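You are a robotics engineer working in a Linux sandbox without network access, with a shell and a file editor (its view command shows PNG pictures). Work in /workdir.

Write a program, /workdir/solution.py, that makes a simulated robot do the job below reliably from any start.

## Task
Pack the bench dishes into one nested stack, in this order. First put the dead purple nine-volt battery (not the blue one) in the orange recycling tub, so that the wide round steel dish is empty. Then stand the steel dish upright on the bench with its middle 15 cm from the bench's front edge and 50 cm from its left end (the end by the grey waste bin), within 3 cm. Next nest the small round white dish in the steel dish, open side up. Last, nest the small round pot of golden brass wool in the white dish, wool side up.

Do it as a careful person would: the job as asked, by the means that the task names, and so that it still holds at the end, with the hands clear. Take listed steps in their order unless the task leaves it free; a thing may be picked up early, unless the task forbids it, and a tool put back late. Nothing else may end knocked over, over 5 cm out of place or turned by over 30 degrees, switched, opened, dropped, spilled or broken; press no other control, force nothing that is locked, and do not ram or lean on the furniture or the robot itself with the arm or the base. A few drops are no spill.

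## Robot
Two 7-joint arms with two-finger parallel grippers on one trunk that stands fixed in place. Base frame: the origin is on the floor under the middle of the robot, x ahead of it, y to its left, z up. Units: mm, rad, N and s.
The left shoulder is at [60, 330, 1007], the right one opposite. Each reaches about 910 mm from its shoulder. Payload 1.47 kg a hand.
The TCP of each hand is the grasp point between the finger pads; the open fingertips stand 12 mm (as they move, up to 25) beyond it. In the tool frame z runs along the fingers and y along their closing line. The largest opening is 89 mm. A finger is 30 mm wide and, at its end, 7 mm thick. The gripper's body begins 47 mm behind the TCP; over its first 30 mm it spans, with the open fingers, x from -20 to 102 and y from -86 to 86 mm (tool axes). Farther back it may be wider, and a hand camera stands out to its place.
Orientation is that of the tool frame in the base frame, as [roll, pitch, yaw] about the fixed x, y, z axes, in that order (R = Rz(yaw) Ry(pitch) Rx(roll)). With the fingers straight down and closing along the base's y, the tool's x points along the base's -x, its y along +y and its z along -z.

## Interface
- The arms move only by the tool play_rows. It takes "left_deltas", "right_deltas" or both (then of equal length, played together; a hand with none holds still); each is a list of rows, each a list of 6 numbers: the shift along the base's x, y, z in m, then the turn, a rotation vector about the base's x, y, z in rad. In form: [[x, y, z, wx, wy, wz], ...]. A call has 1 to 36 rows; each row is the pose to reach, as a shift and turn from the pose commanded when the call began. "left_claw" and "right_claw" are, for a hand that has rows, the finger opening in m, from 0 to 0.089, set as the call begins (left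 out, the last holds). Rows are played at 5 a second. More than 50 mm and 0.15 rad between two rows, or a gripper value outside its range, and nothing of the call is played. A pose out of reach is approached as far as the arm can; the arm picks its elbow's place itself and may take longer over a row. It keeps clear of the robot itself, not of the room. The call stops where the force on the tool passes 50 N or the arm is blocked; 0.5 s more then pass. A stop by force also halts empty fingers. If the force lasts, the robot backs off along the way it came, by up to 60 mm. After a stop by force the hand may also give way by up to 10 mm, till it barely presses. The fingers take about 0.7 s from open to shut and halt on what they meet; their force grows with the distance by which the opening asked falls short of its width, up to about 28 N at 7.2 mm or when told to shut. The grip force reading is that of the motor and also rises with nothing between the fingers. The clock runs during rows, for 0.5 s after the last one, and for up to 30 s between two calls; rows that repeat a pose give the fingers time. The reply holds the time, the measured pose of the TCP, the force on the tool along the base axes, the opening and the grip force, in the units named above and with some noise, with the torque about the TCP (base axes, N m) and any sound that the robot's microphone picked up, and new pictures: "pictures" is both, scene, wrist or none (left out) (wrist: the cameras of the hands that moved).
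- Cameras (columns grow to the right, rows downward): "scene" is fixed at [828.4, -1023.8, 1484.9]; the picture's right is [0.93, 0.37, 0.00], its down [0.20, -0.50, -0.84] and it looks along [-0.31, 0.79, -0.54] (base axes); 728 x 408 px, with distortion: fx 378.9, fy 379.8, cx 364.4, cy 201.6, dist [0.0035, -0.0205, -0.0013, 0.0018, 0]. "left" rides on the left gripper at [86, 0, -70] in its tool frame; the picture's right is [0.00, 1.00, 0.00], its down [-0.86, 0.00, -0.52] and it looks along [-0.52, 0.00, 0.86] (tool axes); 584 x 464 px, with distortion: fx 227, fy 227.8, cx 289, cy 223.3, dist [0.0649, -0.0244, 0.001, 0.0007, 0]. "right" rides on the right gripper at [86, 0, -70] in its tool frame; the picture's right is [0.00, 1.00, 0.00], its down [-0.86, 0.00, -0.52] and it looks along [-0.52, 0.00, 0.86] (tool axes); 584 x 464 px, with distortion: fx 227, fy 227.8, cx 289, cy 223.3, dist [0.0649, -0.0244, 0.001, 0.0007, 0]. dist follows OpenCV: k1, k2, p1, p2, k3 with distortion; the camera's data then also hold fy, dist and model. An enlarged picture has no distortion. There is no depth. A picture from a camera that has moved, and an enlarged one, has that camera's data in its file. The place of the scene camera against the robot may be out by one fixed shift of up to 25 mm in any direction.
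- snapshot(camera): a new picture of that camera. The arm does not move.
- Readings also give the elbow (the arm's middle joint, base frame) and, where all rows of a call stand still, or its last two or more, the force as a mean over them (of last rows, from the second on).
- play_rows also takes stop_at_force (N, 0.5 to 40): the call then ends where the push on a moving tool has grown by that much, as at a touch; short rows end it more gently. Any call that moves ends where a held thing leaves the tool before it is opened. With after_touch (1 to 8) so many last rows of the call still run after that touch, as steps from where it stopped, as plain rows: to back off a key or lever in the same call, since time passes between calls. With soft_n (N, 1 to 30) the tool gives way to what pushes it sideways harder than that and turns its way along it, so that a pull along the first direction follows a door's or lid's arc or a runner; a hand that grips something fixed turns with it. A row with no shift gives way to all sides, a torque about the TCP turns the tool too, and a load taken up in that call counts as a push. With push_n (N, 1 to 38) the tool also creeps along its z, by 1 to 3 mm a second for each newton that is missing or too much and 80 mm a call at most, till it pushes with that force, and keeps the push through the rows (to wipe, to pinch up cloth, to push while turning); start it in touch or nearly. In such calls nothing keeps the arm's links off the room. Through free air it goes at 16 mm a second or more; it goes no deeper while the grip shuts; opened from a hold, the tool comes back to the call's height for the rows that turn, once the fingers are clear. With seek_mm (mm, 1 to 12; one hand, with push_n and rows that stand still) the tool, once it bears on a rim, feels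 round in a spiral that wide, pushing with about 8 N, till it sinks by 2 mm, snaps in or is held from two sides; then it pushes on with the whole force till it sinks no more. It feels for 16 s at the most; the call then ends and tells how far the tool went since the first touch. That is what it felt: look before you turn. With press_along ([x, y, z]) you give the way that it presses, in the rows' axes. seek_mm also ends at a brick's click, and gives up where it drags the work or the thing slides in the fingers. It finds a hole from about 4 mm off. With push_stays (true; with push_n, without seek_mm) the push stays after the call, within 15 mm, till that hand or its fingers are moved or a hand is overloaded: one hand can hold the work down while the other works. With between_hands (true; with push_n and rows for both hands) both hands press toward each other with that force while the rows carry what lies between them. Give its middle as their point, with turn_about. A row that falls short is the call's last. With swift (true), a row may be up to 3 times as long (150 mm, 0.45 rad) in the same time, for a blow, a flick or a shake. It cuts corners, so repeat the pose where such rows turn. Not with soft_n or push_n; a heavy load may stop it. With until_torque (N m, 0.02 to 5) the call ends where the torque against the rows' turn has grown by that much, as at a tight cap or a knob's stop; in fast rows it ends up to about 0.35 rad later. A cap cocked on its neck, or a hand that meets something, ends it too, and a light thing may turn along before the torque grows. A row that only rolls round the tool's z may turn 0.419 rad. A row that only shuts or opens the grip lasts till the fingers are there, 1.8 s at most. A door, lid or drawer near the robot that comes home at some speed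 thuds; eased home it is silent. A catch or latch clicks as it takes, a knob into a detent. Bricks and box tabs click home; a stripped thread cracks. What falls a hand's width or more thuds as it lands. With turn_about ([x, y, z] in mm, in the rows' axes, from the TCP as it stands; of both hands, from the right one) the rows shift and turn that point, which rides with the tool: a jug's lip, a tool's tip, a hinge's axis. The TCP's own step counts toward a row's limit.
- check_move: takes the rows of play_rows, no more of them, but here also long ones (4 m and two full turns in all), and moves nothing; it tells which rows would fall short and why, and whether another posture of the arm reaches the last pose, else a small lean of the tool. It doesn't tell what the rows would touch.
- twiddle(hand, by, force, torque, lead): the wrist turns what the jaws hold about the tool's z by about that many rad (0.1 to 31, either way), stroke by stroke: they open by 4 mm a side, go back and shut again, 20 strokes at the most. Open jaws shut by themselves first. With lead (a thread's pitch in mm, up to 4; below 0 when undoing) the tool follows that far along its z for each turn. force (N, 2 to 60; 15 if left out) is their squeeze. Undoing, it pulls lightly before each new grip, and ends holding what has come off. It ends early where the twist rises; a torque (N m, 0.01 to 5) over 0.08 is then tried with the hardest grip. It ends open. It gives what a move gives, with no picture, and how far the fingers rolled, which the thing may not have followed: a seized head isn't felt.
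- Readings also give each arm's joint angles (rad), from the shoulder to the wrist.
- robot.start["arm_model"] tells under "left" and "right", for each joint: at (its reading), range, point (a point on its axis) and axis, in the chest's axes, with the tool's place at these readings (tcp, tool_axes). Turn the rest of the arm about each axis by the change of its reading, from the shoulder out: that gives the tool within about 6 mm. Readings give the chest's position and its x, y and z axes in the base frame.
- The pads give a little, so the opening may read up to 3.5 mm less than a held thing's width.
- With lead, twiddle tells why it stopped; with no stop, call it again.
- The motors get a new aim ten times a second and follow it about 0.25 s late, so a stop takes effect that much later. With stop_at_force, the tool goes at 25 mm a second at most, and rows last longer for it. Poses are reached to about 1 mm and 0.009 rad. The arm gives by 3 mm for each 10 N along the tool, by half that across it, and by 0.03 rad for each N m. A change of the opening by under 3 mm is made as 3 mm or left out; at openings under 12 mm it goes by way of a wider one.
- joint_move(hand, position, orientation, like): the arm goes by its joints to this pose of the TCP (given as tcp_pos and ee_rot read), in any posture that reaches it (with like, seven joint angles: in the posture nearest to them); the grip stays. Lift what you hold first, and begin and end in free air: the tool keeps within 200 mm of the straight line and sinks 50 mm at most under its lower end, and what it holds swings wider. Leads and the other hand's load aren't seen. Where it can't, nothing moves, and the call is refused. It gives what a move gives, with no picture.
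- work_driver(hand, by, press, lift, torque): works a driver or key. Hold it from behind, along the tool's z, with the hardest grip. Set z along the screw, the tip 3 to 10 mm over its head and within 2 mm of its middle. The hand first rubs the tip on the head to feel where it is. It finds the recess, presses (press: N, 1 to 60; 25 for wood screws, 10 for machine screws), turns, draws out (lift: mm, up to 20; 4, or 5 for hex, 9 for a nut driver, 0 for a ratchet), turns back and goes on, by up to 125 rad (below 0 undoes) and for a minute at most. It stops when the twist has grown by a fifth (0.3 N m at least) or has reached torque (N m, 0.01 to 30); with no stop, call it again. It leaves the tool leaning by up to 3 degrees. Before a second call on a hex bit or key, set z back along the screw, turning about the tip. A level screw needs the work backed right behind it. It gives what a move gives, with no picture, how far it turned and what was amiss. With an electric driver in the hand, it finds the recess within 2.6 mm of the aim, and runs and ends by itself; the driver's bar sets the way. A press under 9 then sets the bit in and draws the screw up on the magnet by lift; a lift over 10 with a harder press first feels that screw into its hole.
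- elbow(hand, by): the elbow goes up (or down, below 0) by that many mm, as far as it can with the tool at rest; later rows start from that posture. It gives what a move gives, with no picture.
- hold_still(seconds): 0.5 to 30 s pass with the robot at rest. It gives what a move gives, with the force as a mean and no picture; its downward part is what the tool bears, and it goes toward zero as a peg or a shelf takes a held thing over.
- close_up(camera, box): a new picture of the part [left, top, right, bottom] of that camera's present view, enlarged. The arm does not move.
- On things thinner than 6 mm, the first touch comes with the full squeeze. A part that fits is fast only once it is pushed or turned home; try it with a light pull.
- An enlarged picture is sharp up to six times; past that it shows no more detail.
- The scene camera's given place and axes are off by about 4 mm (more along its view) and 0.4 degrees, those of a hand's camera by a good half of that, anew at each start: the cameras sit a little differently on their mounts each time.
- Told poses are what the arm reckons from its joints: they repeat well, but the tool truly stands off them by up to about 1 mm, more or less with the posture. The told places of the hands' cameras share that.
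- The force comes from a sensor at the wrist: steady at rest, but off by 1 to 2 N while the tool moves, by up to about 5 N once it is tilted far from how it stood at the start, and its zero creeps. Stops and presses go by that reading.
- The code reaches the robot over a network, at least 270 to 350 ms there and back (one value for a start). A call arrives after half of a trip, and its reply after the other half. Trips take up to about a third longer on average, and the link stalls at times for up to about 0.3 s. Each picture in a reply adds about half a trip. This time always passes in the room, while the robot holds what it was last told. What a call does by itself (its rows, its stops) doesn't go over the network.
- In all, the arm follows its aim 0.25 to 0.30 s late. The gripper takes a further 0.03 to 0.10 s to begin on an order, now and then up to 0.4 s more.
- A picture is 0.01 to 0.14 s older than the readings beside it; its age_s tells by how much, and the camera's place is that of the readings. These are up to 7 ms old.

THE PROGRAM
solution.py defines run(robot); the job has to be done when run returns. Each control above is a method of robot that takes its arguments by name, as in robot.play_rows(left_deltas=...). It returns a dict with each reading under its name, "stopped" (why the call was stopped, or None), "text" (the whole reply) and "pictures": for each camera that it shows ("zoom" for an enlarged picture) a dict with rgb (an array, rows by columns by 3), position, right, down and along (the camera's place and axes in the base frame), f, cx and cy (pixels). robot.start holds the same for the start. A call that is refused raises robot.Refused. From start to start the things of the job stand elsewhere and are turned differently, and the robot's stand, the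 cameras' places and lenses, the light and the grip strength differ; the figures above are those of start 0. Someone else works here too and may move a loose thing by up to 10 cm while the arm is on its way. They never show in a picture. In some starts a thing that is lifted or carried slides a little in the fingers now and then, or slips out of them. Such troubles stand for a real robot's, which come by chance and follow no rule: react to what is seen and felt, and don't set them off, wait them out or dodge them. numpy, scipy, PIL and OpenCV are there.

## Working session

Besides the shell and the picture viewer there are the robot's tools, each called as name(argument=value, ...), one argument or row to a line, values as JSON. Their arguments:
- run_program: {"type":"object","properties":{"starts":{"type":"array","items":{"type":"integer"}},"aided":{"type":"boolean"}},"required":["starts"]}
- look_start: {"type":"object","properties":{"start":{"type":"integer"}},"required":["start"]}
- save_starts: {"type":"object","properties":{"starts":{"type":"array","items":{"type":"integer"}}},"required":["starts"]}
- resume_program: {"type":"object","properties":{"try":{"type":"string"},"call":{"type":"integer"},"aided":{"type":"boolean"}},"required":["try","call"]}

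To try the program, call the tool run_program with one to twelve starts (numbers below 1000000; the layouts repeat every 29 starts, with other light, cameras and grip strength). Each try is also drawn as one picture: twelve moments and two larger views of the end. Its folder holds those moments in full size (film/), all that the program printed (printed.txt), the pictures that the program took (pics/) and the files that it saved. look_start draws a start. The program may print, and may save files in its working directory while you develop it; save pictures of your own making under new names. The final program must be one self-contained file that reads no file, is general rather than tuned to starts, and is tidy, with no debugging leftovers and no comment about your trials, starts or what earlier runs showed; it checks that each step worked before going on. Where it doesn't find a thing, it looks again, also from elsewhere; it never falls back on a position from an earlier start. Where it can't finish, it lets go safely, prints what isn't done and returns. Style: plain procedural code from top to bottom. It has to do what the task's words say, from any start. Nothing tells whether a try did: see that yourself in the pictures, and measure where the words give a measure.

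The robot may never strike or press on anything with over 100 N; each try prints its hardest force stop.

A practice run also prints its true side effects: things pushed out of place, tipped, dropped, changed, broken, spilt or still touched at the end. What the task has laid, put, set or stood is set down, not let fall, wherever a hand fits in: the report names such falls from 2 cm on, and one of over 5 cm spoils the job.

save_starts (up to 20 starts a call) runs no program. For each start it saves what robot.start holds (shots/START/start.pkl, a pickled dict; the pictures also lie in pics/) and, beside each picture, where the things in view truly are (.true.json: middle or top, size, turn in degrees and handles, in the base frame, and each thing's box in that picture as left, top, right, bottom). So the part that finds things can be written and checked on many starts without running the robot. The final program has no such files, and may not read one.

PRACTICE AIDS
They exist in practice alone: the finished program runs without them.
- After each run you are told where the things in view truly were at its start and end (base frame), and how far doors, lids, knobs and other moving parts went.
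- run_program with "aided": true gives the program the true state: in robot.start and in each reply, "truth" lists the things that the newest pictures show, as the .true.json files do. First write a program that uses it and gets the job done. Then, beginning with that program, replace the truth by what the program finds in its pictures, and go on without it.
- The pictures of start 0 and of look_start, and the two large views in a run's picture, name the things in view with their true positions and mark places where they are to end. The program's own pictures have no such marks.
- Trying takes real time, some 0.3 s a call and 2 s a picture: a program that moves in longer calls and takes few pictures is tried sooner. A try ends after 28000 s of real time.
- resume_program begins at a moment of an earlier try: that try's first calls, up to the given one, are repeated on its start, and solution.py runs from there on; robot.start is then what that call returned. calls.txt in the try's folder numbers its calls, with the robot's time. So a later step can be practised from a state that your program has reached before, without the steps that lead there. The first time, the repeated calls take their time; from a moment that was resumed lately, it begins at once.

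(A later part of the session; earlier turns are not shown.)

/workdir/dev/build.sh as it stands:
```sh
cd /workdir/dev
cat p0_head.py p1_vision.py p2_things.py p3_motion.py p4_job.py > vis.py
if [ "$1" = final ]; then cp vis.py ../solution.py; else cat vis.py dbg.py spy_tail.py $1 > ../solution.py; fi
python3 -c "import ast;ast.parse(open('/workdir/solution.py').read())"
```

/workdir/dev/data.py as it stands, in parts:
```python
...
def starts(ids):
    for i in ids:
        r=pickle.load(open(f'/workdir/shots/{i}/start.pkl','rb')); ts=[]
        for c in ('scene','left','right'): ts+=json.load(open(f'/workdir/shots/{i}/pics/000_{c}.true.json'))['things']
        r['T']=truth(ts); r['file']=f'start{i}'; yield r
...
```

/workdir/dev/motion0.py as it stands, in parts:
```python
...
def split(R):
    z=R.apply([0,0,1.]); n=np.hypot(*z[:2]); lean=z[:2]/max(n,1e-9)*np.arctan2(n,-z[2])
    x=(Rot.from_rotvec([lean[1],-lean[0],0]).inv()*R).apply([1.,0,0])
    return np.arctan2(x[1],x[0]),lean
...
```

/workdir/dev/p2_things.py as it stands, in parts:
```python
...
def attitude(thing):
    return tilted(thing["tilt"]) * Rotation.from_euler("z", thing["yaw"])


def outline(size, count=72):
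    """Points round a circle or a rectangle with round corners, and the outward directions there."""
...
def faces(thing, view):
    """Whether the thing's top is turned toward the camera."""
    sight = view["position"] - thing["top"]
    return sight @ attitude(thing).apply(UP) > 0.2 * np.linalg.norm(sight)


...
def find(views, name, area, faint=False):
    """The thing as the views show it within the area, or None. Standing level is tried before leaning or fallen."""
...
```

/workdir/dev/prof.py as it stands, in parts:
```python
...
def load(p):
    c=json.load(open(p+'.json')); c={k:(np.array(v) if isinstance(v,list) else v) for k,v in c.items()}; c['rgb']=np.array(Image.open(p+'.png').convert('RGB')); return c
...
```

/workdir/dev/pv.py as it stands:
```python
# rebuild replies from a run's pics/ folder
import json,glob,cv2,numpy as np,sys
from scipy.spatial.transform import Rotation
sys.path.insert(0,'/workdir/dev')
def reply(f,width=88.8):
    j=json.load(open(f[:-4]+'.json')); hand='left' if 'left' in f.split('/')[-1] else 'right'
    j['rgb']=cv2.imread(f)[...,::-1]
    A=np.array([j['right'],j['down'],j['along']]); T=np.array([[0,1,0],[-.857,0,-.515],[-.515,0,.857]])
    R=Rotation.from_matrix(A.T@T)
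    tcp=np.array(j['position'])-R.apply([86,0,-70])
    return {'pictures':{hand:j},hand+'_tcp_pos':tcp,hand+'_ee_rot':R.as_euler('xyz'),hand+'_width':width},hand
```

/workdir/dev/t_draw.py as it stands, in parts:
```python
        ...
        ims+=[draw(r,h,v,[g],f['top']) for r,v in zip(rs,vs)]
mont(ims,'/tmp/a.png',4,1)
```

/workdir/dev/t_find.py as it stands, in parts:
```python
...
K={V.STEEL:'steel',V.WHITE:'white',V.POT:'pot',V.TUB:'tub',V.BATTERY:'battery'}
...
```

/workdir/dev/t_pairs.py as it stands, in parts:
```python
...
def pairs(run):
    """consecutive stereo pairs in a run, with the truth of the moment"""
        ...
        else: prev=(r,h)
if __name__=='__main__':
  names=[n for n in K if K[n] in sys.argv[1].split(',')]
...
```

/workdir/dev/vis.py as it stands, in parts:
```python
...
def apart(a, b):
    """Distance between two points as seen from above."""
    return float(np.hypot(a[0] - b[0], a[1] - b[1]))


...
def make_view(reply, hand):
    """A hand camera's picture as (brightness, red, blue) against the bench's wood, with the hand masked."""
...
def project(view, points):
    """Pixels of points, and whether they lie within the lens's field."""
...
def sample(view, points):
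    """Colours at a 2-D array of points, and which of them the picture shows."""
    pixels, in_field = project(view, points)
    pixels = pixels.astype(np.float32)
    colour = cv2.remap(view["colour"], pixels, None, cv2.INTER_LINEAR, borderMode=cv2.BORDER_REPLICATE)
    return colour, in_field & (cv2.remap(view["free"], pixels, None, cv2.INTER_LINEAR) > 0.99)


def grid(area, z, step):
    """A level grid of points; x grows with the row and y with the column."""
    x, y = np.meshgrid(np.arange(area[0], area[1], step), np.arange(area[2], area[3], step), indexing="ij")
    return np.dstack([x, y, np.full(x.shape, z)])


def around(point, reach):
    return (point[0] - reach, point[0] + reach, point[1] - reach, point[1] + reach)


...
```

```bash
cd /workdir/dev; sed -i 's|"""Where an outline can show as an edge: the tub.s rim doesn.t over a wall that faces the camera."""|"""Where an outline can show as an edge: the tub'"'"'s rim is lost against a wall of its own that faces the camera."""|' p2_things.py; sh build.sh final; cat > t_col.py <<'E'
from t_pairs import *
from multiprocessing import Pool
def col(view,thing):
    shares=np.linspace(*((0.15,0.75) if thing['name']==V.POT else (0.7,0.92)),10)
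    ring=V.attitude(thing).apply(V.outline(thing['size'])[0])
    colour,shown=V.sample(view,thing['top']+ring[:,None]*shares[:,None])
    steps=np.abs(np.diff(colour[...,0],axis=0))[shown[1:]&shown[:-1]]
    return np.r_[np.median(colour[shown],axis=0),steps.mean()] if len(steps)>=150 else None
def one(run):
    cv2.setNumThreads(1); out=[]
    for rs,h,vs,T in pairs(run):
        mid=(vs[0]['position']+vs[1]['position'])/2
        for n in K:
            t=T[K[n]]; c=np.array(t['centre'])
            if V.apart(c,mid)>45 or (t['tilt']>5 and n!=V.BATTERY): continue
            if h=='right' and n in (V.BATTERY,V.TUB): continue
            f=V.find(vs,n,V.around(mid,190))
            out.append((run,rs[1]['file'][-7:-4],n,f and f['score'],f and [col(v,f) for v in vs],f and V.apart(f['top'],c),f and f['size'][3]))
    return out
if __name__=='__main__':
    with Pool(2) as p: R=sum(p.map(one,sys.argv[1:],1),[])
    pickle.dump(R,open('/tmp/col.pkl','wb'))
E
export OMP_NUM_THREADS=1 OPENBLAS_NUM_THREADS=1; time python3 t_col.py $(ls ../runs | grep -E '^01[125678]_'); cat > /tmp/c.py <<'E'
import pickle,numpy as np
np.set_printoptions(precision=3,suppress=True,linewidth=200)
R=pickle.load(open('/tmp/col.pkl','rb'))
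for n in sorted({r[2] for r in R}):
    rr=[r for r in R if r[2]==n]; ok=[r for r in rr if r[3]]
    print(n,len(rr),'missed',[(r[0],r[1]) for r in rr if not r[3]])
    print(' score',np.percentile([r[3] for r in ok],[0,2,10,50]),'err',np.percentile([r[5] for r in ok],[50,90,98,100]))
    C=[np.array([c for c in r[4] if c is not None]) for r in ok]
    C=[np.c_[c,c[:,1]+c[:,2]] for c in C]
    print(' best-low  (bright red blue rough r+b)\n',np.percentile([c.max(0) for c in C],[0,2,10],axis=0)); print(' best-high\n',np.percentile([c.min(0) for c in C],[90,98,100],axis=0))
E
python3 /tmp/c.py
```

```text
brass wool pot 135 missed []
 score [0.806 0.829 0.889 0.965] err [1.026 1.948 2.649 4.52 ]
 best-low  (bright red blue rough r+b)
 [[-0.668  0.01  -0.355  0.103 -0.313]
 [-0.629  0.012 -0.336  0.104 -0.307]
 [-0.594  0.015 -0.327  0.117 -0.299]]
 best-high
 [[-0.555  0.03  -0.309  0.154 -0.291]
 [-0.518  0.036 -0.299  0.164 -0.283]
 [-0.488  0.04  -0.278  0.176 -0.271]]
orange tub 140 missed []
 score [0.729 0.768 0.806 0.9  ] err [0.522 0.997 1.384 1.434]
 best-low  (bright red blue rough r+b)
 [[-1.256  0.366 -0.991  0.063 -0.545]
 [-1.147  0.379 -0.979  0.064 -0.534]
 [-1.112  0.391 -0.798  0.067 -0.369]]
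 best-high
 [[-1.068  0.409 -0.7    0.086 -0.323]
 [-0.94   0.421 -0.582  0.096 -0.166]
 [-0.887  0.426 -0.335  0.098  0.027]]
purple battery 158 missed [('017_start71', '016')]
 score [0.535 0.569 0.743 0.882] err [ 1.006  2.683  7.108 11.66 ]
 best-low  (bright red blue rough r+b)
 [[-0.784  0.067  0.524  0.013  0.644]
 [-0.571  0.09   0.639  0.016  0.776]
 [-0.242  0.102  0.678  0.018  0.829]]
 best-high
 [[-0.367  0.029  0.612  0.039  0.629]
 [-0.22   0.167  0.736  0.057  0.882]
 [-0.166  0.24   0.799  0.061  0.935]]
steel dish 655 missed []
 score [0.611 0.715 0.772 0.868] err [0.851 1.577 2.237 3.155]
 best-low  (bright red blue rough r+b)
 [[-0.866 -0.134  0.27   0.054  0.157]
 [-0.767 -0.13   0.281  0.058  0.161]
 [-0.726 -0.124  0.291  0.063  0.173]]
 best-high
 [[-0.52  -0.109  0.313  0.085  0.197]
 [-0.461 -0.1    0.339  0.096  0.239]
 [-0.203 -0.089  0.358  0.152  0.251]]
white dish 451 missed []
 score [0.736 0.799 0.875 0.917] err [1.02  1.748 2.309 3.161]
 best-low  (bright red blue rough r+b)
 [[-0.257 -0.181  0.294  0.004  0.151]
 [-0.214 -0.156  0.299  0.009  0.153]
 [-0.079 -0.154  0.302  0.01   0.154]]
 best-high
 [[ 0.203 -0.146  0.319  0.022  0.171]
 [ 0.234 -0.138  0.323  0.026  0.172]
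 [ 0.341 -0.132  0.365  0.125  0.18 ]]
real	3m42.965s
user	7m13.603s
sys	0m1.937s
```

run_program(
  starts=[1001,1013,1014,1015,1016,1017,1018,1019,1020,1021,1022,1023],
)

```text
start 1001: the program ran to its end; ended at 254 s after 81 calls; force stops 0; side effects: none; picture: runs/020_start1001/film.png
truly, at the start (base frame, mm): nine volt battery middle [540.0, 160.0, 938.0], turned -90.0 degrees; battery recycling tub middle [519.0, 396.0, 930.0], turned 41.0 degrees; parts dish middle [540.0, 160.0, 921.0], turned -90.0 degrees; bare bench front top [540.0, -120.0, 900.0], turned -90.0 degrees; oil dish middle [492.0, -205.0, 916.0], turned 53.0 degrees; brass wool pot middle [621.0, -524.0, 913.0], turned 24.0 degrees; nine volt battery middle [710.0, 35.0, 924.0], turned -90.0 degrees; spare pickup middle [730.0, 100.0, 908.0], turned -82.0 degrees; grimy bridge cover middle [725.0, 200.0, 908.0], turned -78.0 degrees
truly, at the end (base frame, mm): battery recycling tub middle [519.0, 396.0, 930.0], turned 41.0 degrees; parts dish middle [545.0, -30.0, 921.0], turned -89.0 degrees; bare bench front top [540.0, -120.0, 900.0], turned -90.0 degrees; oil dish middle [541.0, -30.0, 930.0], turned 56.0 degrees; brass wool pot middle [541.0, -30.0, 934.0], turned 26.0 degrees; solder spool middle [720.0, -330.0, 917.0], turned -150.0 degrees; grimy bridge cover middle [725.0, 200.0, 908.0], turned -78.0 degrees; wiring block middle [730.0, -235.0, 916.0], turned -90.0 degrees; spare pickup middle [730.0, 100.0, 908.0], turned -82.0 degrees; grimy knob middle [800.0, 170.0, 910.0], turned -90.0 degrees; black probe lead middle [755.0, -152.0, 903.0]; nine volt battery middle [710.0, 35.0, 924.0], turned -90.0 degrees; iron cord middle [755.0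, -529.0, 906.0]; soldering iron middle [919.0, -418.0, 943.0], turned -90.0 degrees; red probe lead middle [753.0, -56.0, 903.0]; iron stand middle [900.0, -415.0, 930.0], turned -90.0 degrees
truly, parts that move: cleaner start button slides from 0 (shut) to 3 (open) mm: -0 at the start, -0 to -0 on the way, -0 at the end; ultrasonic cleaner lid turns from 0 (shut) to 98 (open) degrees: -0 at the start, -0 to -0 on the way, -0 at the end; heat dial turns from 0 (shut) to 240 (open) degrees: 0 at the start, 0 to 0 on the way, 0 at the end; soldering station switch turns from -22 (shut) to 22 (open) degrees: -22 at the start, -22 to -22 on the way, -22 at the end
Done: the battery is in the tub, and the three dishes stand nested on their spot.

start 1013: the program ran to its end; ended at 223 s after 70 calls; force stops 0; side effects: none; picture: runs/020_start1013/film.png
truly, at the start (base frame, mm): nine volt battery middle [590.0, 160.0, 938.0], turned -90.0 degrees; battery recycling tub middle [558.0, 429.0, 930.0], turned 88.0 degrees; parts dish middle [590.0, 160.0, 921.0], turned -90.0 degrees; bare bench front top [590.0, -120.0, 900.0], turned -90.0 degrees; oil dish middle [547.0, -250.0, 916.0], turned 32.0 degrees; brass wool pot middle [630.0, -521.0, 913.0], turned 55.0 degrees
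truly, at the end (base frame, mm): nine volt battery middle [559.0, 428.0, 928.0], turned -90.0 degrees; battery recycling tub middle [558.0, 429.0, 930.0], turned 88.0 degrees; parts dish middle [596.0, -30.0, 921.0], turned -90.0 degrees; bare bench front top [590.0, -120.0, 900.0], turned -90.0 degrees; oil dish middle [594.0, -32.0, 930.0], turned 32.0 degrees; brass wool pot middle [595.0, -33.0, 934.0], turned 55.0 degrees; solder spool middle [770.0, -330.0, 917.0], turned -150.0 degrees; grimy bridge cover middle [775.0, 200.0, 908.0], turned -78.0 degrees; wiring block middle [780.0, -235.0, 916.0], turned -90.0 degrees; spare pickup middle [780.0, 100.0, 908.0], turned -82.0 degrees; rusty screw middle [851.0, 265.0, 903.0], turned -90.0 degrees; nine volt battery middle [760.0, 35.0, 924.0], turned -90.0 degrees; rusty screw middle [860.0, 253.0, 903.0], turned -70.0 degrees; black probe lead middle [805.0, -152.0, 903.0]; grimy knob middle [850.0, 170.0, 910.0], turned -90.0 degrees; iron cord middle [805.0, -529.0, 906.0]
truly, parts that move: cleaner start button slides from 0 (shut) to 3 (open) mm: -0 at the start, -0 to -0 on the way, -0 at the end; heat dial turns from 0 (shut) to 240 (open) degrees: 0 at the start, 0 to 0 on the way, 0 at the end; soldering station switch turns from -22 (shut) to 22 (open) degrees: -22 at the start, -22 to -22 on the way, -22 at the end
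Done: the battery is in the tub, and the three dishes stand nested on their spot.

start 1014: the program ran to its end; ended at 258 s after 87 calls; force stops 0; side effects: none; picture: runs/020_start1014/film.png
truly, at the start (base frame, mm): nine volt battery middle [590.0, 160.0, 938.0], turned -90.0 degrees; battery recycling tub middle [656.0, 383.0, 930.0], turned -75.0 degrees; parts dish middle [590.0, 160.0, 921.0], turned -90.0 degrees; bare bench front top [590.0, -120.0, 900.0], turned -90.0 degrees; oil dish middle [548.0, -243.0, 916.0], turned 52.0 degrees; brass wool pot middle [595.0, -393.0, 913.0], turned -100.0 degrees
truly, at the end (base frame, mm): nine volt battery middle [657.0, 384.0, 928.0], turned 7.0 degrees; battery recycling tub middle [656.0, 384.0, 930.0], turned -76.0 degrees; parts dish middle [595.0, -29.0, 921.0], turned -89.0 degrees; bare bench front top [590.0, -120.0, 900.0], turned -90.0 degrees; oil dish middle [591.0, -30.0, 930.0], turned 52.0 degrees; brass wool pot middle [592.0, -29.0, 934.0], turned -105.0 degrees; solder spool middle [770.0, -330.0, 917.0], turned -150.0 degrees; grimy bridge cover middle [775.0, 200.0, 908.0], turned -78.0 degrees; wiring block middle [780.0, -235.0, 916.0], turned -90.0 degrees; spare pickup middle [780.0, 100.0, 908.0], turned -82.0 degrees; rusty screw middle [851.0, 265.0, 903.0], turned -90.0 degrees; black probe lead middle [805.0, -152.0, 903.0]; rusty screw middle [860.0, 253.0, 903.0], turned -70.0 degrees; nine volt battery middle [760.0, 35.0, 924.0], turned -90.0 degrees; grimy knob middle [850.0, 170.0, 910.0], turned -90.0 degrees; iron cord middle [805.0, -529.0, 906.0]
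truly, parts that move: cleaner start button slides from 0 (shut) to 3 (open) mm: -0 at the start, -0 to -0 on the way, -0 at the end; heat dial turns from 0 (shut) to 240 (open) degrees: 0 at the start, 0 to 0 on the way, 0 at the end; soldering station switch turns from -22 (shut) to 22 (open) degrees: -22 at the start, -22 to -22 on the way, -22 at the end
Done: the battery is in the tub, and the three dishes stand nested on their spot.

start 1015: the program ran to its end; ended at 252 s after 81 calls; force stops 0; side effects: none; picture: runs/020_start1015/film.png
truly, at the start (base frame, mm): nine volt battery middle [590.0, 160.0, 938.0], turned -90.0 degrees; battery recycling tub middle [566.0, 334.0, 930.0], turned -176.0 degrees; parts dish middle [590.0, 160.0, 921.0], turned -90.0 degrees; bare bench front top [590.0, -120.0, 900.0], turned -90.0 degrees; oil dish middle [540.0, -210.0, 916.0], turned 145.0 degrees; brass wool pot middle [662.0, -193.0, 913.0], turned -161.0 degrees
truly, at the end (base frame, mm): battery recycling tub middle [566.0, 334.0, 930.0], turned -176.0 degrees; parts dish middle [596.0, -30.0, 921.0], turned -89.0 degrees; bare bench front top [590.0, -120.0, 900.0], turned -90.0 degrees; oil dish middle [594.0, -31.0, 930.0], turned 147.0 degrees; brass wool pot middle [595.0, -32.0, 934.0], turned -160.0 degrees; solder spool middle [770.0, -330.0, 917.0], turned -150.0 degrees; grimy bridge cover middle [775.0, 200.0, 908.0], turned -78.0 degrees; wiring block middle [780.0, -235.0, 916.0], turned -90.0 degrees; spare pickup middle [780.0, 100.0, 908.0], turned -82.0 degrees; black probe lead middle [805.0, -152.0, 903.0]; nine volt battery middle [760.0, 35.0, 924.0], turned -90.0 degrees; grimy knob middle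 [850.0, 170.0, 910.0], turned -90.0 degrees; iron cord middle [805.0, -529.0, 906.0]
truly, parts that move: cleaner start button slides from 0 (shut) to 3 (open) mm: -0 at the start, -0 to -0 on the way, -0 at the end; heat dial turns from 0 (shut) to 240 (open) degrees: 0 at the start, 0 to 0 on the way, 0 at the end; soldering station switch turns from -22 (shut) to 22 (open) degrees: -22 at the start, -22 to -22 on the way, -22 at the end; fume fan switch turns from -22 (shut) to 22 (open) degrees: -22 at the start, -22 to -22 on the way, -22 at the end; meter dial turns from 0 (shut) to 100 (open) degrees: 0 at the start, 0 to 0 on the way, 0 at the end
Done: the battery is in the tub, and the three dishes stand nested on their spot.

start 1016: the program ran to its end; ended at 221 s after 70 calls; force stops 0; side effects: none; picture: runs/020_start1016/film.png
truly, at the start (base frame, mm): nine volt battery middle [640.0, 160.0, 938.0], turned -90.0 degrees; battery recycling tub middle [732.0, 337.0, 930.0], turned 176.0 degrees; parts dish middle [640.0, 160.0, 921.0], turned -90.0 degrees; bare bench front top [640.0, -120.0, 900.0], turned -90.0 degrees; oil dish middle [582.0, -186.0, 916.0], turned -169.0 degrees; brass wool pot middle [654.0, -314.0, 913.0], turned 31.0 degrees
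truly, at the end (base frame, mm): battery recycling tub middle [732.0, 337.0, 930.0], turned 176.0 degrees; parts dish middle [644.0, -29.0, 921.0], turned -90.0 degrees; bare bench front top [640.0, -120.0, 900.0], turned -90.0 degrees; oil dish middle [641.0, -28.0, 930.0], turned -168.0 degrees; brass wool pot middle [641.0, -28.0, 934.0], turned 30.0 degrees; solder spool middle [820.0, -330.0, 917.0], turned -150.0 degrees; grimy bridge cover middle [825.0, 200.0, 908.0], turned -78.0 degrees; wiring block middle [830.0, -235.0, 916.0], turned -90.0 degrees; spare pickup middle [830.0, 100.0, 908.0], turned -82.0 degrees; nine volt battery middle [810.0, 35.0, 924.0], turned -90.0 degrees; black probe lead middle [855.0, -152.0, 903.0]
truly, parts that move: cleaner start button slides from 0 (shut) to 3 (open) mm: -0 at the start, -0 to -0 on the way, -0 at the end; heat dial turns from 0 (shut) to 240 (open) degrees: 0 at the start, 0 to 0 on the way, 0 at the end; soldering station switch turns from -22 (shut) to 22 (open) degrees: -22 at the start, -22 to -22 on the way, -22 at the end; ultrasonic cleaner lid turns from 0 (shut) to 98 (open) degrees: -0 at the start, -0 to -0 on the way, -0 at the end; meter dial turns from 0 (shut) to 100 (open) degrees: 0 at the start, 0 to 0 on the way, 0 at the end
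Done: the battery is in the tub, and the three dishes stand nested on their spot.

start 1017: the program ran to its end; ended at 226 s after 70 calls; force stops 0; side effects: none; picture: runs/020_start1017/film.png
truly, at the start (base frame, mm): nine volt battery middle [590.0, 110.0, 938.0], turned -90.0 degrees; battery recycling tub middle [500.0, 359.0, 930.0], turned 64.0 degrees; parts dish middle [590.0, 110.0, 921.0], turned -90.0 degrees; bare bench front top [590.0, -170.0, 900.0], turned -90.0 degrees; oil dish middle [571.0, -235.0, 916.0], turned 154.0 degrees; brass wool pot middle [530.0, -361.0, 913.0], turned 11.0 degrees
truly, at the end (base frame, mm): battery recycling tub middle [500.0, 359.0, 930.0], turned 64.0 degrees; parts dish middle [594.0, -78.0, 921.0], turned -88.0 degrees; bare bench front top [590.0, -170.0, 900.0], turned -90.0 degrees; oil dish middle [589.0, -79.0, 930.0], turned 156.0 degrees; brass wool pot middle [589.0, -78.0, 934.0], turned 11.0 degrees; solder spool middle [770.0, -380.0, 917.0], turned -150.0 degrees; wiring block middle [780.0, -285.0, 916.0], turned -90.0 degrees; grimy bridge cover middle [775.0, 150.0, 908.0], turned -78.0 degrees; black probe lead middle [805.0, -202.0, 903.0]; spare pickup middle [780.0, 50.0, 908.0], turned -82.0 degrees; grimy knob middle [850.0, 120.0, 910.0], turned -90.0 degrees; red probe lead middle [803.0, -106.0, 903.0]; nine volt battery middle [760.0, -15.0, 924.0], turned -90.0 degrees; iron cord middle [805.0, -579.0, 906.0]
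truly, parts that move: cleaner start button slides from 0 (shut) to 3 (open) mm: -0 at the start, -0 to -0 on the way, -0 at the end; heat dial turns from 0 (shut) to 240 (open) degrees: 0 at the start, 0 to 0 on the way, 0 at the end; meter dial turns from 0 (shut) to 100 (open) degrees: 0 at the start, 0 to 0 on the way, 0 at the end
Done: the battery is in the tub, and the three dishes stand nested on their spot.

start 1018: the program ran to its end; ended at 268 s after 87 calls; force stops 0; side effects: none; picture: runs/020_start1018/film.png
truly, at the start (base frame, mm): nine volt battery middle [640.0, 160.0, 938.0], turned -90.0 degrees; battery recycling tub middle [687.0, 338.0, 930.0], turned -26.0 degrees; parts dish middle [640.0, 160.0, 921.0], turned -90.0 degrees; bare bench front top [640.0, -120.0, 900.0], turned -90.0 degrees; oil dish middle [571.0, -311.0, 916.0], turned -91.0 degrees; brass wool pot middle [563.0, -428.0, 913.0], turned 112.0 degrees
truly, at the end (base frame, mm): nine volt battery middle [687.0, 337.0, 928.0], turned -30.0 degrees; battery recycling tub middle [687.0, 338.0, 930.0], turned -26.0 degrees; parts dish middle [647.0, -29.0, 921.0], turned -78.0 degrees; bare bench front top [640.0, -120.0, 900.0], turned -90.0 degrees; oil dish middle [647.0, -33.0, 930.0], turned -98.0 degrees; brass wool pot middle [647.0, -33.0, 934.0], turned 110.0 degrees; solder spool middle [820.0, -330.0, 917.0], turned -150.0 degrees; grimy bridge cover middle [825.0, 200.0, 908.0], turned -78.0 degrees; wiring block middle [830.0, -235.0, 916.0], turned -90.0 degrees; spare pickup middle [830.0, 100.0, 908.0], turned -82.0 degrees; nine volt battery middle [810.0, 35.0, 924.0], turned -90.0 degrees; rusty screw middle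 [901.0, 265.0, 903.0], turned -90.0 degrees; black probe lead middle [855.0, -152.0, 903.0]
truly, parts that move: cleaner start button slides from 0 (shut) to 3 (open) mm: -0 at the start, -0 to -0 on the way, -0 at the end; heat dial turns from 0 (shut) to 240 (open) degrees: 0 at the start, 0 to 0 on the way, 0 at the end; soldering station switch turns from -22 (shut) to 22 (open) degrees: -22 at the start, -22 to -22 on the way, -22 at the end; meter dial turns from 0 (shut) to 100 (open) degrees: 0 at the start, 0 to 0 on the way, 0 at the end
Done: the battery is in the tub, and the three dishes stand nested on their spot.

start 1019: the program ran to its end; ended at 220 s after 70 calls; force stops 0; side effects: none; picture: runs/020_start1019/film.png
truly, at the start (base frame, mm): nine volt battery middle [590.0, 160.0, 938.0], turned -90.0 degrees; battery recycling tub middle [639.0, 325.0, 930.0], turned 112.0 degrees; parts dish middle [590.0, 160.0, 921.0], turned -90.0 degrees; bare bench front top [590.0, -120.0, 900.0], turned -90.0 degrees; oil dish middle [528.0, -181.0, 916.0], turned -84.0 degrees; brass wool pot middle [536.0, -483.0, 913.0], turned 112.0 degrees
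truly, at the end (base frame, mm): battery recycling tub middle [639.0, 325.0, 930.0], turned 112.0 degrees; parts dish middle [597.0, -29.0, 921.0], turned -86.0 degrees; bare bench front top [590.0, -120.0, 900.0], turned -90.0 degrees; oil dish middle [597.0, -29.0, 930.0], turned -83.0 degrees; brass wool pot middle [597.0, -29.0, 934.0], turned 117.0 degrees; solder spool middle [770.0, -330.0, 917.0], turned -150.0 degrees; grimy bridge cover middle [775.0, 200.0, 908.0], turned -78.0 degrees; wiring block middle [780.0, -235.0, 916.0], turned -90.0 degrees; spare pickup middle [780.0, 100.0, 908.0], turned -82.0 degrees; nine volt battery middle [760.0, 35.0, 924.0], turned -90.0 degrees; black probe lead middle [805.0, -152.0, 903.0]; grimy knob middle [850.0, 170.0, 910.0], turned -90.0 degrees; iron cord middle [805.0, -529.0, 906.0]
truly, parts that move: cleaner start button slides from 0 (shut) to 3 (open) mm: -0 at the start, -0 to -0 on the way, -0 at the end; heat dial turns from 0 (shut) to 240 (open) degrees: 0 at the start, 0 to 0 on the way, 0 at the end; soldering station switch turns from -22 (shut) to 22 (open) degrees: -22 at the start, -22 to -22 on the way, -22 at the end; ultrasonic cleaner lid turns from 0 (shut) to 98 (open) degrees: -0 at the start, -0 to -0 on the way, -0 at the end; meter dial turns from 0 (shut) to 100 (open) degrees: 0 at the start, 0 to 0 on the way, 0 at the end
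Done: the battery is in the tub, and the three dishes stand nested on their spot.

start 1020: the program ran to its end; ended at 241 s after 73 calls; force stops 0; side effects: none; picture: runs/020_start1020/film.png
truly, at the start (base frame, mm): nine volt battery middle [540.0, 210.0, 938.0], turned -90.0 degrees; battery recycling tub middle [615.0, 377.0, 930.0], turned -144.0 degrees; parts dish middle [540.0, 210.0, 921.0], turned -90.0 degrees; bare bench front top [540.0, -70.0, 900.0], turned -90.0 degrees; oil dish middle [468.0, -163.0, 916.0], turned -93.0 degrees; brass wool pot middle [475.0, -495.0, 913.0], turned 50.0 degrees
truly, at the end (base frame, mm): nine volt battery middle [616.0, 377.0, 928.0], turned -136.0 degrees; battery recycling tub middle [615.0, 377.0, 930.0], turned -144.0 degrees; parts dish middle [549.0, 21.0, 921.0], turned -88.0 degrees; bare bench front top [540.0, -70.0, 900.0], turned -90.0 degrees; oil dish middle [548.0, 21.0, 930.0], turned -92.0 degrees; brass wool pot middle [548.0, 21.0, 934.0], turned 51.0 degrees; solder spool middle [720.0, -280.0, 917.0], turned -150.0 degrees; grimy bridge cover middle [725.0, 250.0, 908.0], turned -78.0 degrees; spare pickup middle [730.0, 150.0, 908.0], turned -82.0 degrees; wiring block middle [730.0, -185.0, 916.0], turned -90.0 degrees; nine volt battery middle [710.0, 85.0, 924.0], turned -90.0 degrees; iron cord middle [755.0, -479.0, 906.0]; rusty screw middle [801.0, 315.0, 903.0], turned -90.0 degrees; grimy knob middle [800.0, 220.0, 910.0], turned -90.0 degrees; rusty screw middle [810.0, 303.0, 903.0], turned -70.0 degrees; black probe lead middle [755.0, -102.0, 903.0]
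truly, parts that move: cleaner start button slides from 0 (shut) to 3 (open) mm: -0 at the start, -0 to -0 on the way, -0 at the end; ultrasonic cleaner lid turns from 0 (shut) to 98 (open) degrees: -0 at the start, -0 to -0 on the way, -0 at the end; heat dial turns from 0 (shut) to 240 (open) degrees: 0 at the start, 0 to 0 on the way, 0 at the end; soldering station switch turns from -22 (shut) to 22 (open) degrees: -22 at the start, -22 to -22 on the way, -22 at the end
Done: the battery is in the tub, and the three dishes stand nested on their spot.

start 1021: the program ran to its end; ended at 221 s after 70 calls; force stops 0; side effects: none; picture: runs/020_start1021/film.png
truly, at the start (base frame, mm): nine volt battery middle [590.0, 210.0, 938.0], turned -90.0 degrees; battery recycling tub middle [554.0, 361.0, 930.0], turned -12.0 degrees; parts dish middle [590.0, 210.0, 921.0], turned -90.0 degrees; bare bench front top [590.0, -70.0, 900.0], turned -90.0 degrees; oil dish middle [569.0, -137.0, 916.0], turned 110.0 degrees; brass wool pot middle [611.0, -460.0, 913.0], turned -2.0 degrees
truly, at the end (base frame, mm): nine volt battery middle [555.0, 362.0, 928.0], turned -15.0 degrees; battery recycling tub middle [554.0, 361.0, 930.0], turned -12.0 degrees; parts dish middle [598.0, 20.0, 921.0], turned -90.0 degrees; bare bench front top [590.0, -70.0, 900.0], turned -90.0 degrees; oil dish middle [596.0, 17.0, 930.0], turned 109.0 degrees; brass wool pot middle [596.0, 17.0, 934.0], turned -3.0 degrees; grimy bridge cover middle [775.0, 250.0, 908.0], turned -78.0 degrees; solder spool middle [770.0, -280.0, 917.0], turned -150.0 degrees; spare pickup middle [780.0, 150.0, 908.0], turned -82.0 degrees; wiring block middle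 [780.0, -185.0, 916.0], turned -90.0 degrees; nine volt battery middle [760.0, 85.0, 924.0], turned -90.0 degrees; iron cord middle [805.0, -479.0, 906.0]; grimy knob middle [850.0, 220.0, 910.0], turned -90.0 degrees; black probe lead middle [805.0, -102.0, 903.0]
truly, parts that move: cleaner start button slides from 0 (shut) to 3 (open) mm: -0 at the start, -0 to -0 on the way, -0 at the end; ultrasonic cleaner lid turns from 0 (shut) to 98 (open) degrees: -0 at the start, -0 to -0 on the way, -0 at the end; heat dial turns from 0 (shut) to 240 (open) degrees: 0 at the start, 0 to 0 on the way, 0 at the end; soldering station switch turns from -22 (shut) to 22 (open) degrees: -22 at the start, -22 to -22 on the way, -22 at the end
Done: the battery is in the tub, and the three dishes stand nested on their spot.

start 1022: the program ran to its end; ended at 270 s after 93 calls; force stops 0; side effects: none; picture: runs/020_start1022/film.png
truly, at the start (base frame, mm): nine volt battery middle [640.0, 210.0, 938.0], turned -90.0 degrees; battery recycling tub middle [765.0, 425.0, 930.0], turned 120.0 degrees; parts dish middle [640.0, 210.0, 921.0], turned -90.0 degrees; bare bench front top [640.0, -70.0, 900.0], turned -90.0 degrees; oil dish middle [613.0, -173.0, 916.0], turned -95.0 degrees; brass wool pot middle [656.0, -378.0, 913.0], turned 125.0 degrees
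truly, at the end (base frame, mm): nine volt battery middle [766.0, 425.0, 928.0], turned -59.0 degrees; battery recycling tub middle [765.0, 425.0, 930.0], turned 120.0 degrees; parts dish middle [646.0, 23.0, 921.0], turned -90.0 degrees; bare bench front top [640.0, -70.0, 900.0], turned -90.0 degrees; oil dish middle [641.0, 23.0, 930.0], turned -93.0 degrees; brass wool pot middle [640.0, 23.0, 934.0], turned 137.0 degrees; grimy bridge cover middle [825.0, 250.0, 908.0], turned -78.0 degrees; solder spool middle [820.0, -280.0, 917.0], turned -150.0 degrees; spare pickup middle [830.0, 150.0, 908.0], turned -82.0 degrees; wiring block middle [830.0, -185.0, 916.0], turned -90.0 degrees; nine volt battery middle [810.0, 85.0, 924.0], turned -90.0 degrees; iron cord middle [855.0, -479.0, 906.0]; grimy knob middle [900.0, 220.0, 910.0], turned -90.0 degrees
truly, parts that move: cleaner start button slides from 0 (shut) to 3 (open) mm: -0 at the start, -0 to -0 on the way, -0 at the end; heat dial turns from 0 (shut) to 240 (open) degrees: 0 at the start, 0 to 0 on the way, 0 at the end; soldering station switch turns from -22 (shut) to 22 (open) degrees: -22 at the start, -22 to -22 on the way, -22 at the end; ultrasonic cleaner lid turns from 0 (shut) to 98 (open) degrees: -0 at the start, -0 to -0 on the way, -0 at the end; meter dial turns from 0 (shut) to 100 (open) degrees: 0 at the start, 0 to 0 on the way, 0 at the end
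Done: the battery is in the tub, and the three dishes stand nested on their spot.

start 1023: the program ran to its end; ended at 309 s after 104 calls; force stops 0; side effects: none; picture: runs/020_start1023/film.png
truly, at the start (base frame, mm): nine volt battery middle [590.0, 110.0, 938.0], turned -90.0 degrees; battery recycling tub middle [574.0, 246.0, 930.0], turned -87.0 degrees; parts dish middle [590.0, 110.0, 921.0], turned -90.0 degrees; bare bench front top [590.0, -170.0, 900.0], turned -90.0 degrees; oil dish middle [535.0, -237.0, 916.0], turned 20.0 degrees; brass wool pot middle [529.0, -433.0, 913.0], turned 74.0 degrees
truly, at the end (base frame, mm): nine volt battery middle [575.0, 245.0, 928.0], turned -90.0 degrees; battery recycling tub middle [574.0, 246.0, 930.0], turned -87.0 degrees; parts dish middle [597.0, -79.0, 921.0], turned -89.0 degrees; bare bench front top [590.0, -170.0, 900.0], turned -90.0 degrees; oil dish middle [594.0, -82.0, 930.0], turned 21.0 degrees; brass wool pot middle [594.0, -81.0, 934.0], turned 70.0 degrees; solder spool middle [770.0, -380.0, 917.0], turned -150.0 degrees; wiring block middle [780.0, -285.0, 916.0], turned -90.0 degrees; grimy bridge cover middle [775.0, 150.0, 908.0], turned -78.0 degrees; black probe lead middle [805.0, -202.0, 903.0]; rusty screw middle [851.0, 215.0, 903.0], turned -90.0 degrees; rusty screw middle [860.0, 203.0, 903.0], turned -70.0 degrees; spare pickup middle [780.0, 50.0, 908.0], turned -82.0 degrees; grimy knob middle [850.0, 120.0, 910.0], turned -90.0 degrees; red probe lead middle [803.0, -106.0, 903.0]; nine volt battery middle [760.0, -15.0, 924.0], turned -90.0 degrees
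truly, parts that move: cleaner start button slides from 0 (shut) to 3 (open) mm: -0 at the start, -0 to -0 on the way, -0 at the end; heat dial turns from 0 (shut) to 240 (open) degrees: 0 at the start, 0 to 0 on the way, 0 at the end
Done: the battery is in the tub, and the three dishes stand nested on their spot.
```

```bash
cd /workdir; cat > dev/tubcheck.py <<'E'
# the last view from above the tub in each run
import sys; sys.path.insert(0,'/workdir/dev')
from pv import *
import vis as V, data
ims=[]
for run in sys.argv[1:]:
  s=int(run.split('start')[1]); T=next(data.starts([s%29]))['T']['tub']
  fs=[f for f in sorted(glob.glob(f'/workdir/runs/{run}/pics/*left.png')) if (lambda p:V.apart(p,T['centre'])<125 and abs(p[2]-1135)<5)(json.load(open(f[:-4]+'.json'))['position'])]
  f=fs[-1]; v=V.make_view(*reply(f)); P=V.grid(V.around(T['centre'],100),950.,0.7)
  im=cv2.remap(cv2.imread(f),V.project(v,P)[0].astype(np.float32),None,cv2.INTER_LINEAR)
  cv2.putText(im,f"{s} {f.split('/')[-1][:3]}",(4,16),0,.55,(255,255,255),2); ims.append(im)
while len(ims)%4: ims.append(ims[0]*0)
cv2.imwrite('/tmp/a.png',np.vstack([np.hstack(ims[i:i+4]) for i in range(0,len(ims),4)]))
E
python3 dev/tubcheck.py 020_start1001 020_start1015 020_start1016 020_start1017 020_start1019 019_start1004 019_start1005 019_start1012
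```

```text
(no output)
```

View /tmp/a.png

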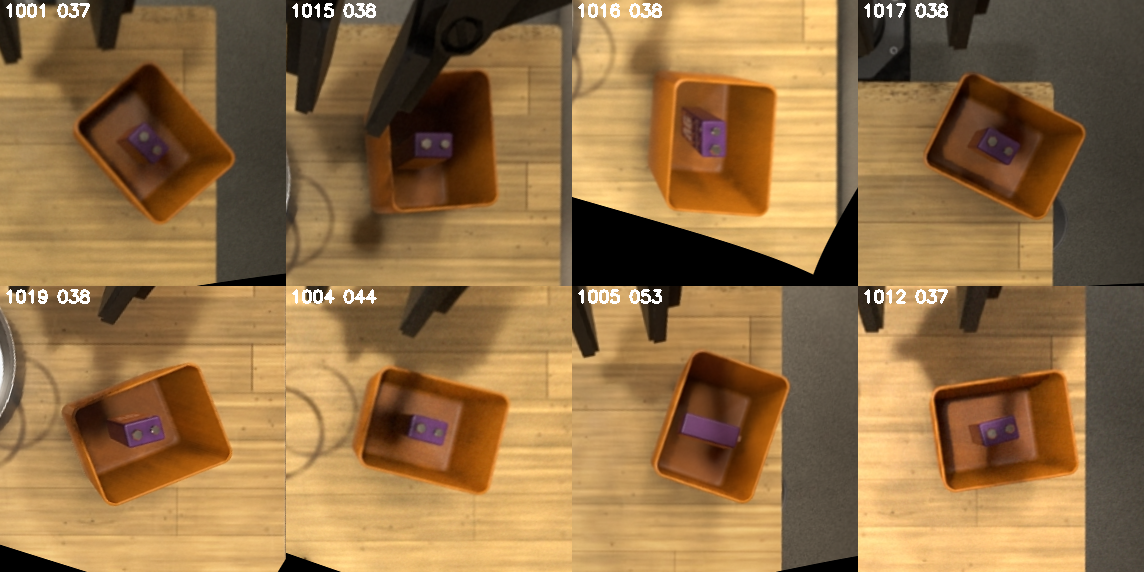

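View /workdir/runs/020_start1023/film.png

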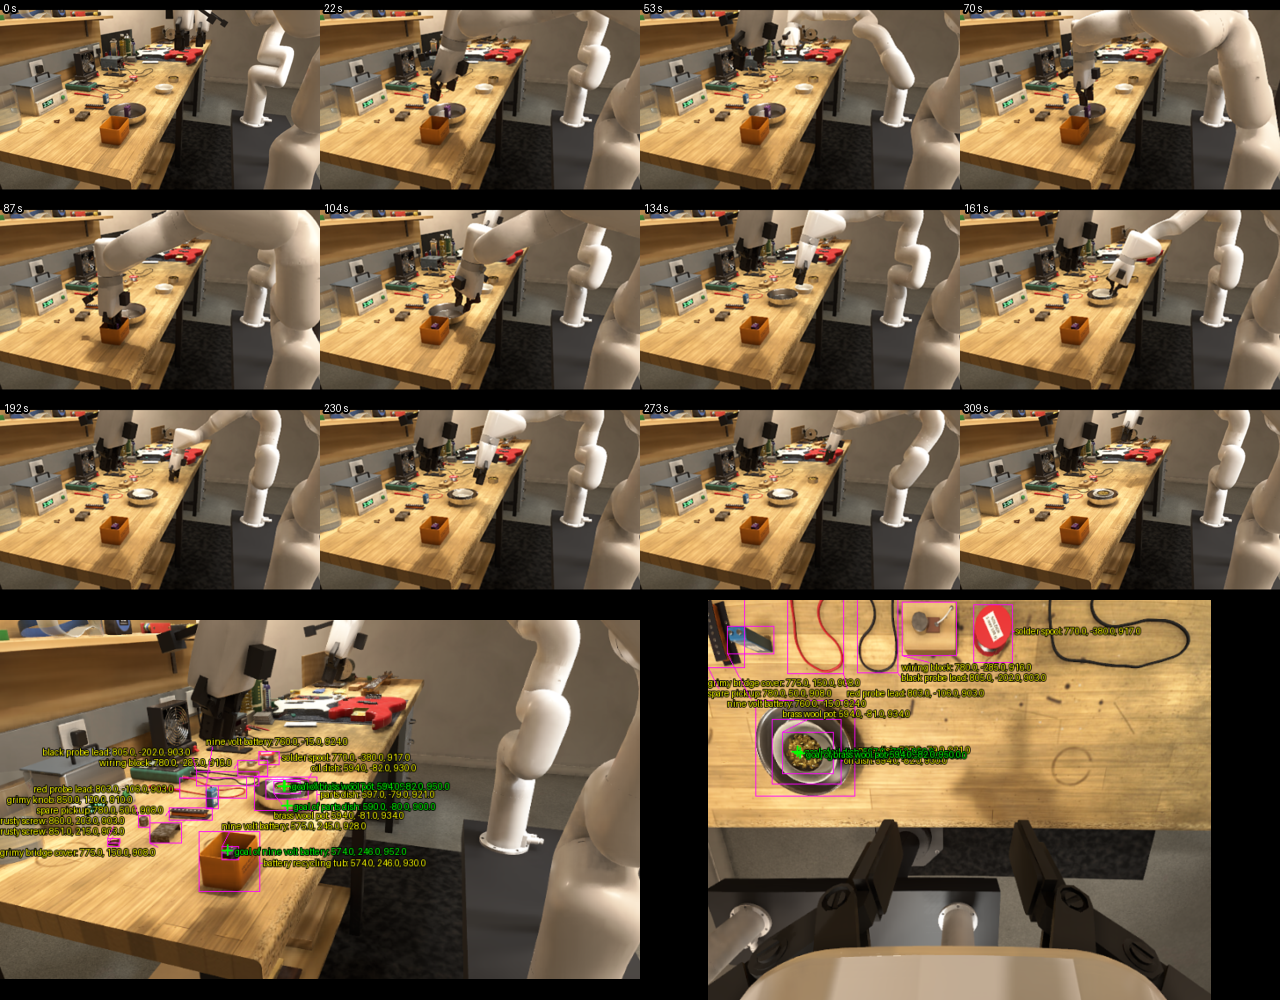

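```bash
cd /workdir; cat > /tmp/m.py <<'E'
import sys,glob,cv2,numpy as np
run,hand,a,b=sys.argv[1],sys.argv[2],int(sys.argv[3]),int(sys.argv[4])
fs=[f for f in sorted(glob.glob(f'/workdir/runs/{run}/pics/*_{hand}.png')) if a<=int(f.split('/')[-1][:3])<=b]
ims=[]
for f in fs:
    im=cv2.resize(cv2.imread(f),(292,232)); cv2.putText(im,f.split('/')[-1][:3],(4,16),0,.55,(255,255,255),2); ims.append(im)
while len(ims)%5: ims.append(ims[0]*0)
cv2.imwrite('/tmp/a.png',np.vstack([np.hstack(ims[i:i+5]) for i in range(0,len(ims),5)]))
E
python3 /tmp/m.py 020_start1023 right 56 104; ls runs/020_start1023/pics | grep png | tr '\n' ' '
```

```text
000_left.png 000_right.png 000_scene.png 003_left.png 005_left.png 006_left.png 008_left.png 011_right.png 012_right.png 014_right.png 015_right.png 019_left.png 020_left.png 021_left.png 023_left.png 024_left.png 030_left.png 036_left.png 038_left.png 039_left.png 041_left.png 042_left.png 045_left.png 053_left.png 055_left.png 057_right.png 059_right.png 060_right.png 061_right.png 063_right.png 066_right.png 068_right.png 073_right.png 075_right.png 076_right.png 077_right.png 078_right.png 080_right.png 081_right.png 083_right.png 086_right.png 091_right.png 092_right.png 093_right.png 094_right.png 095_right.png 098_right.png 101_right.png 103_right.png 104_right.png 105_right.png 106_right.png 107_right.png 109_right.png 111_right.png 117_right.png 118_right.png 119_right.png 120_right.png 122_right.png 124_right.png 126_right.png 131_right.png 132_right.png 
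```

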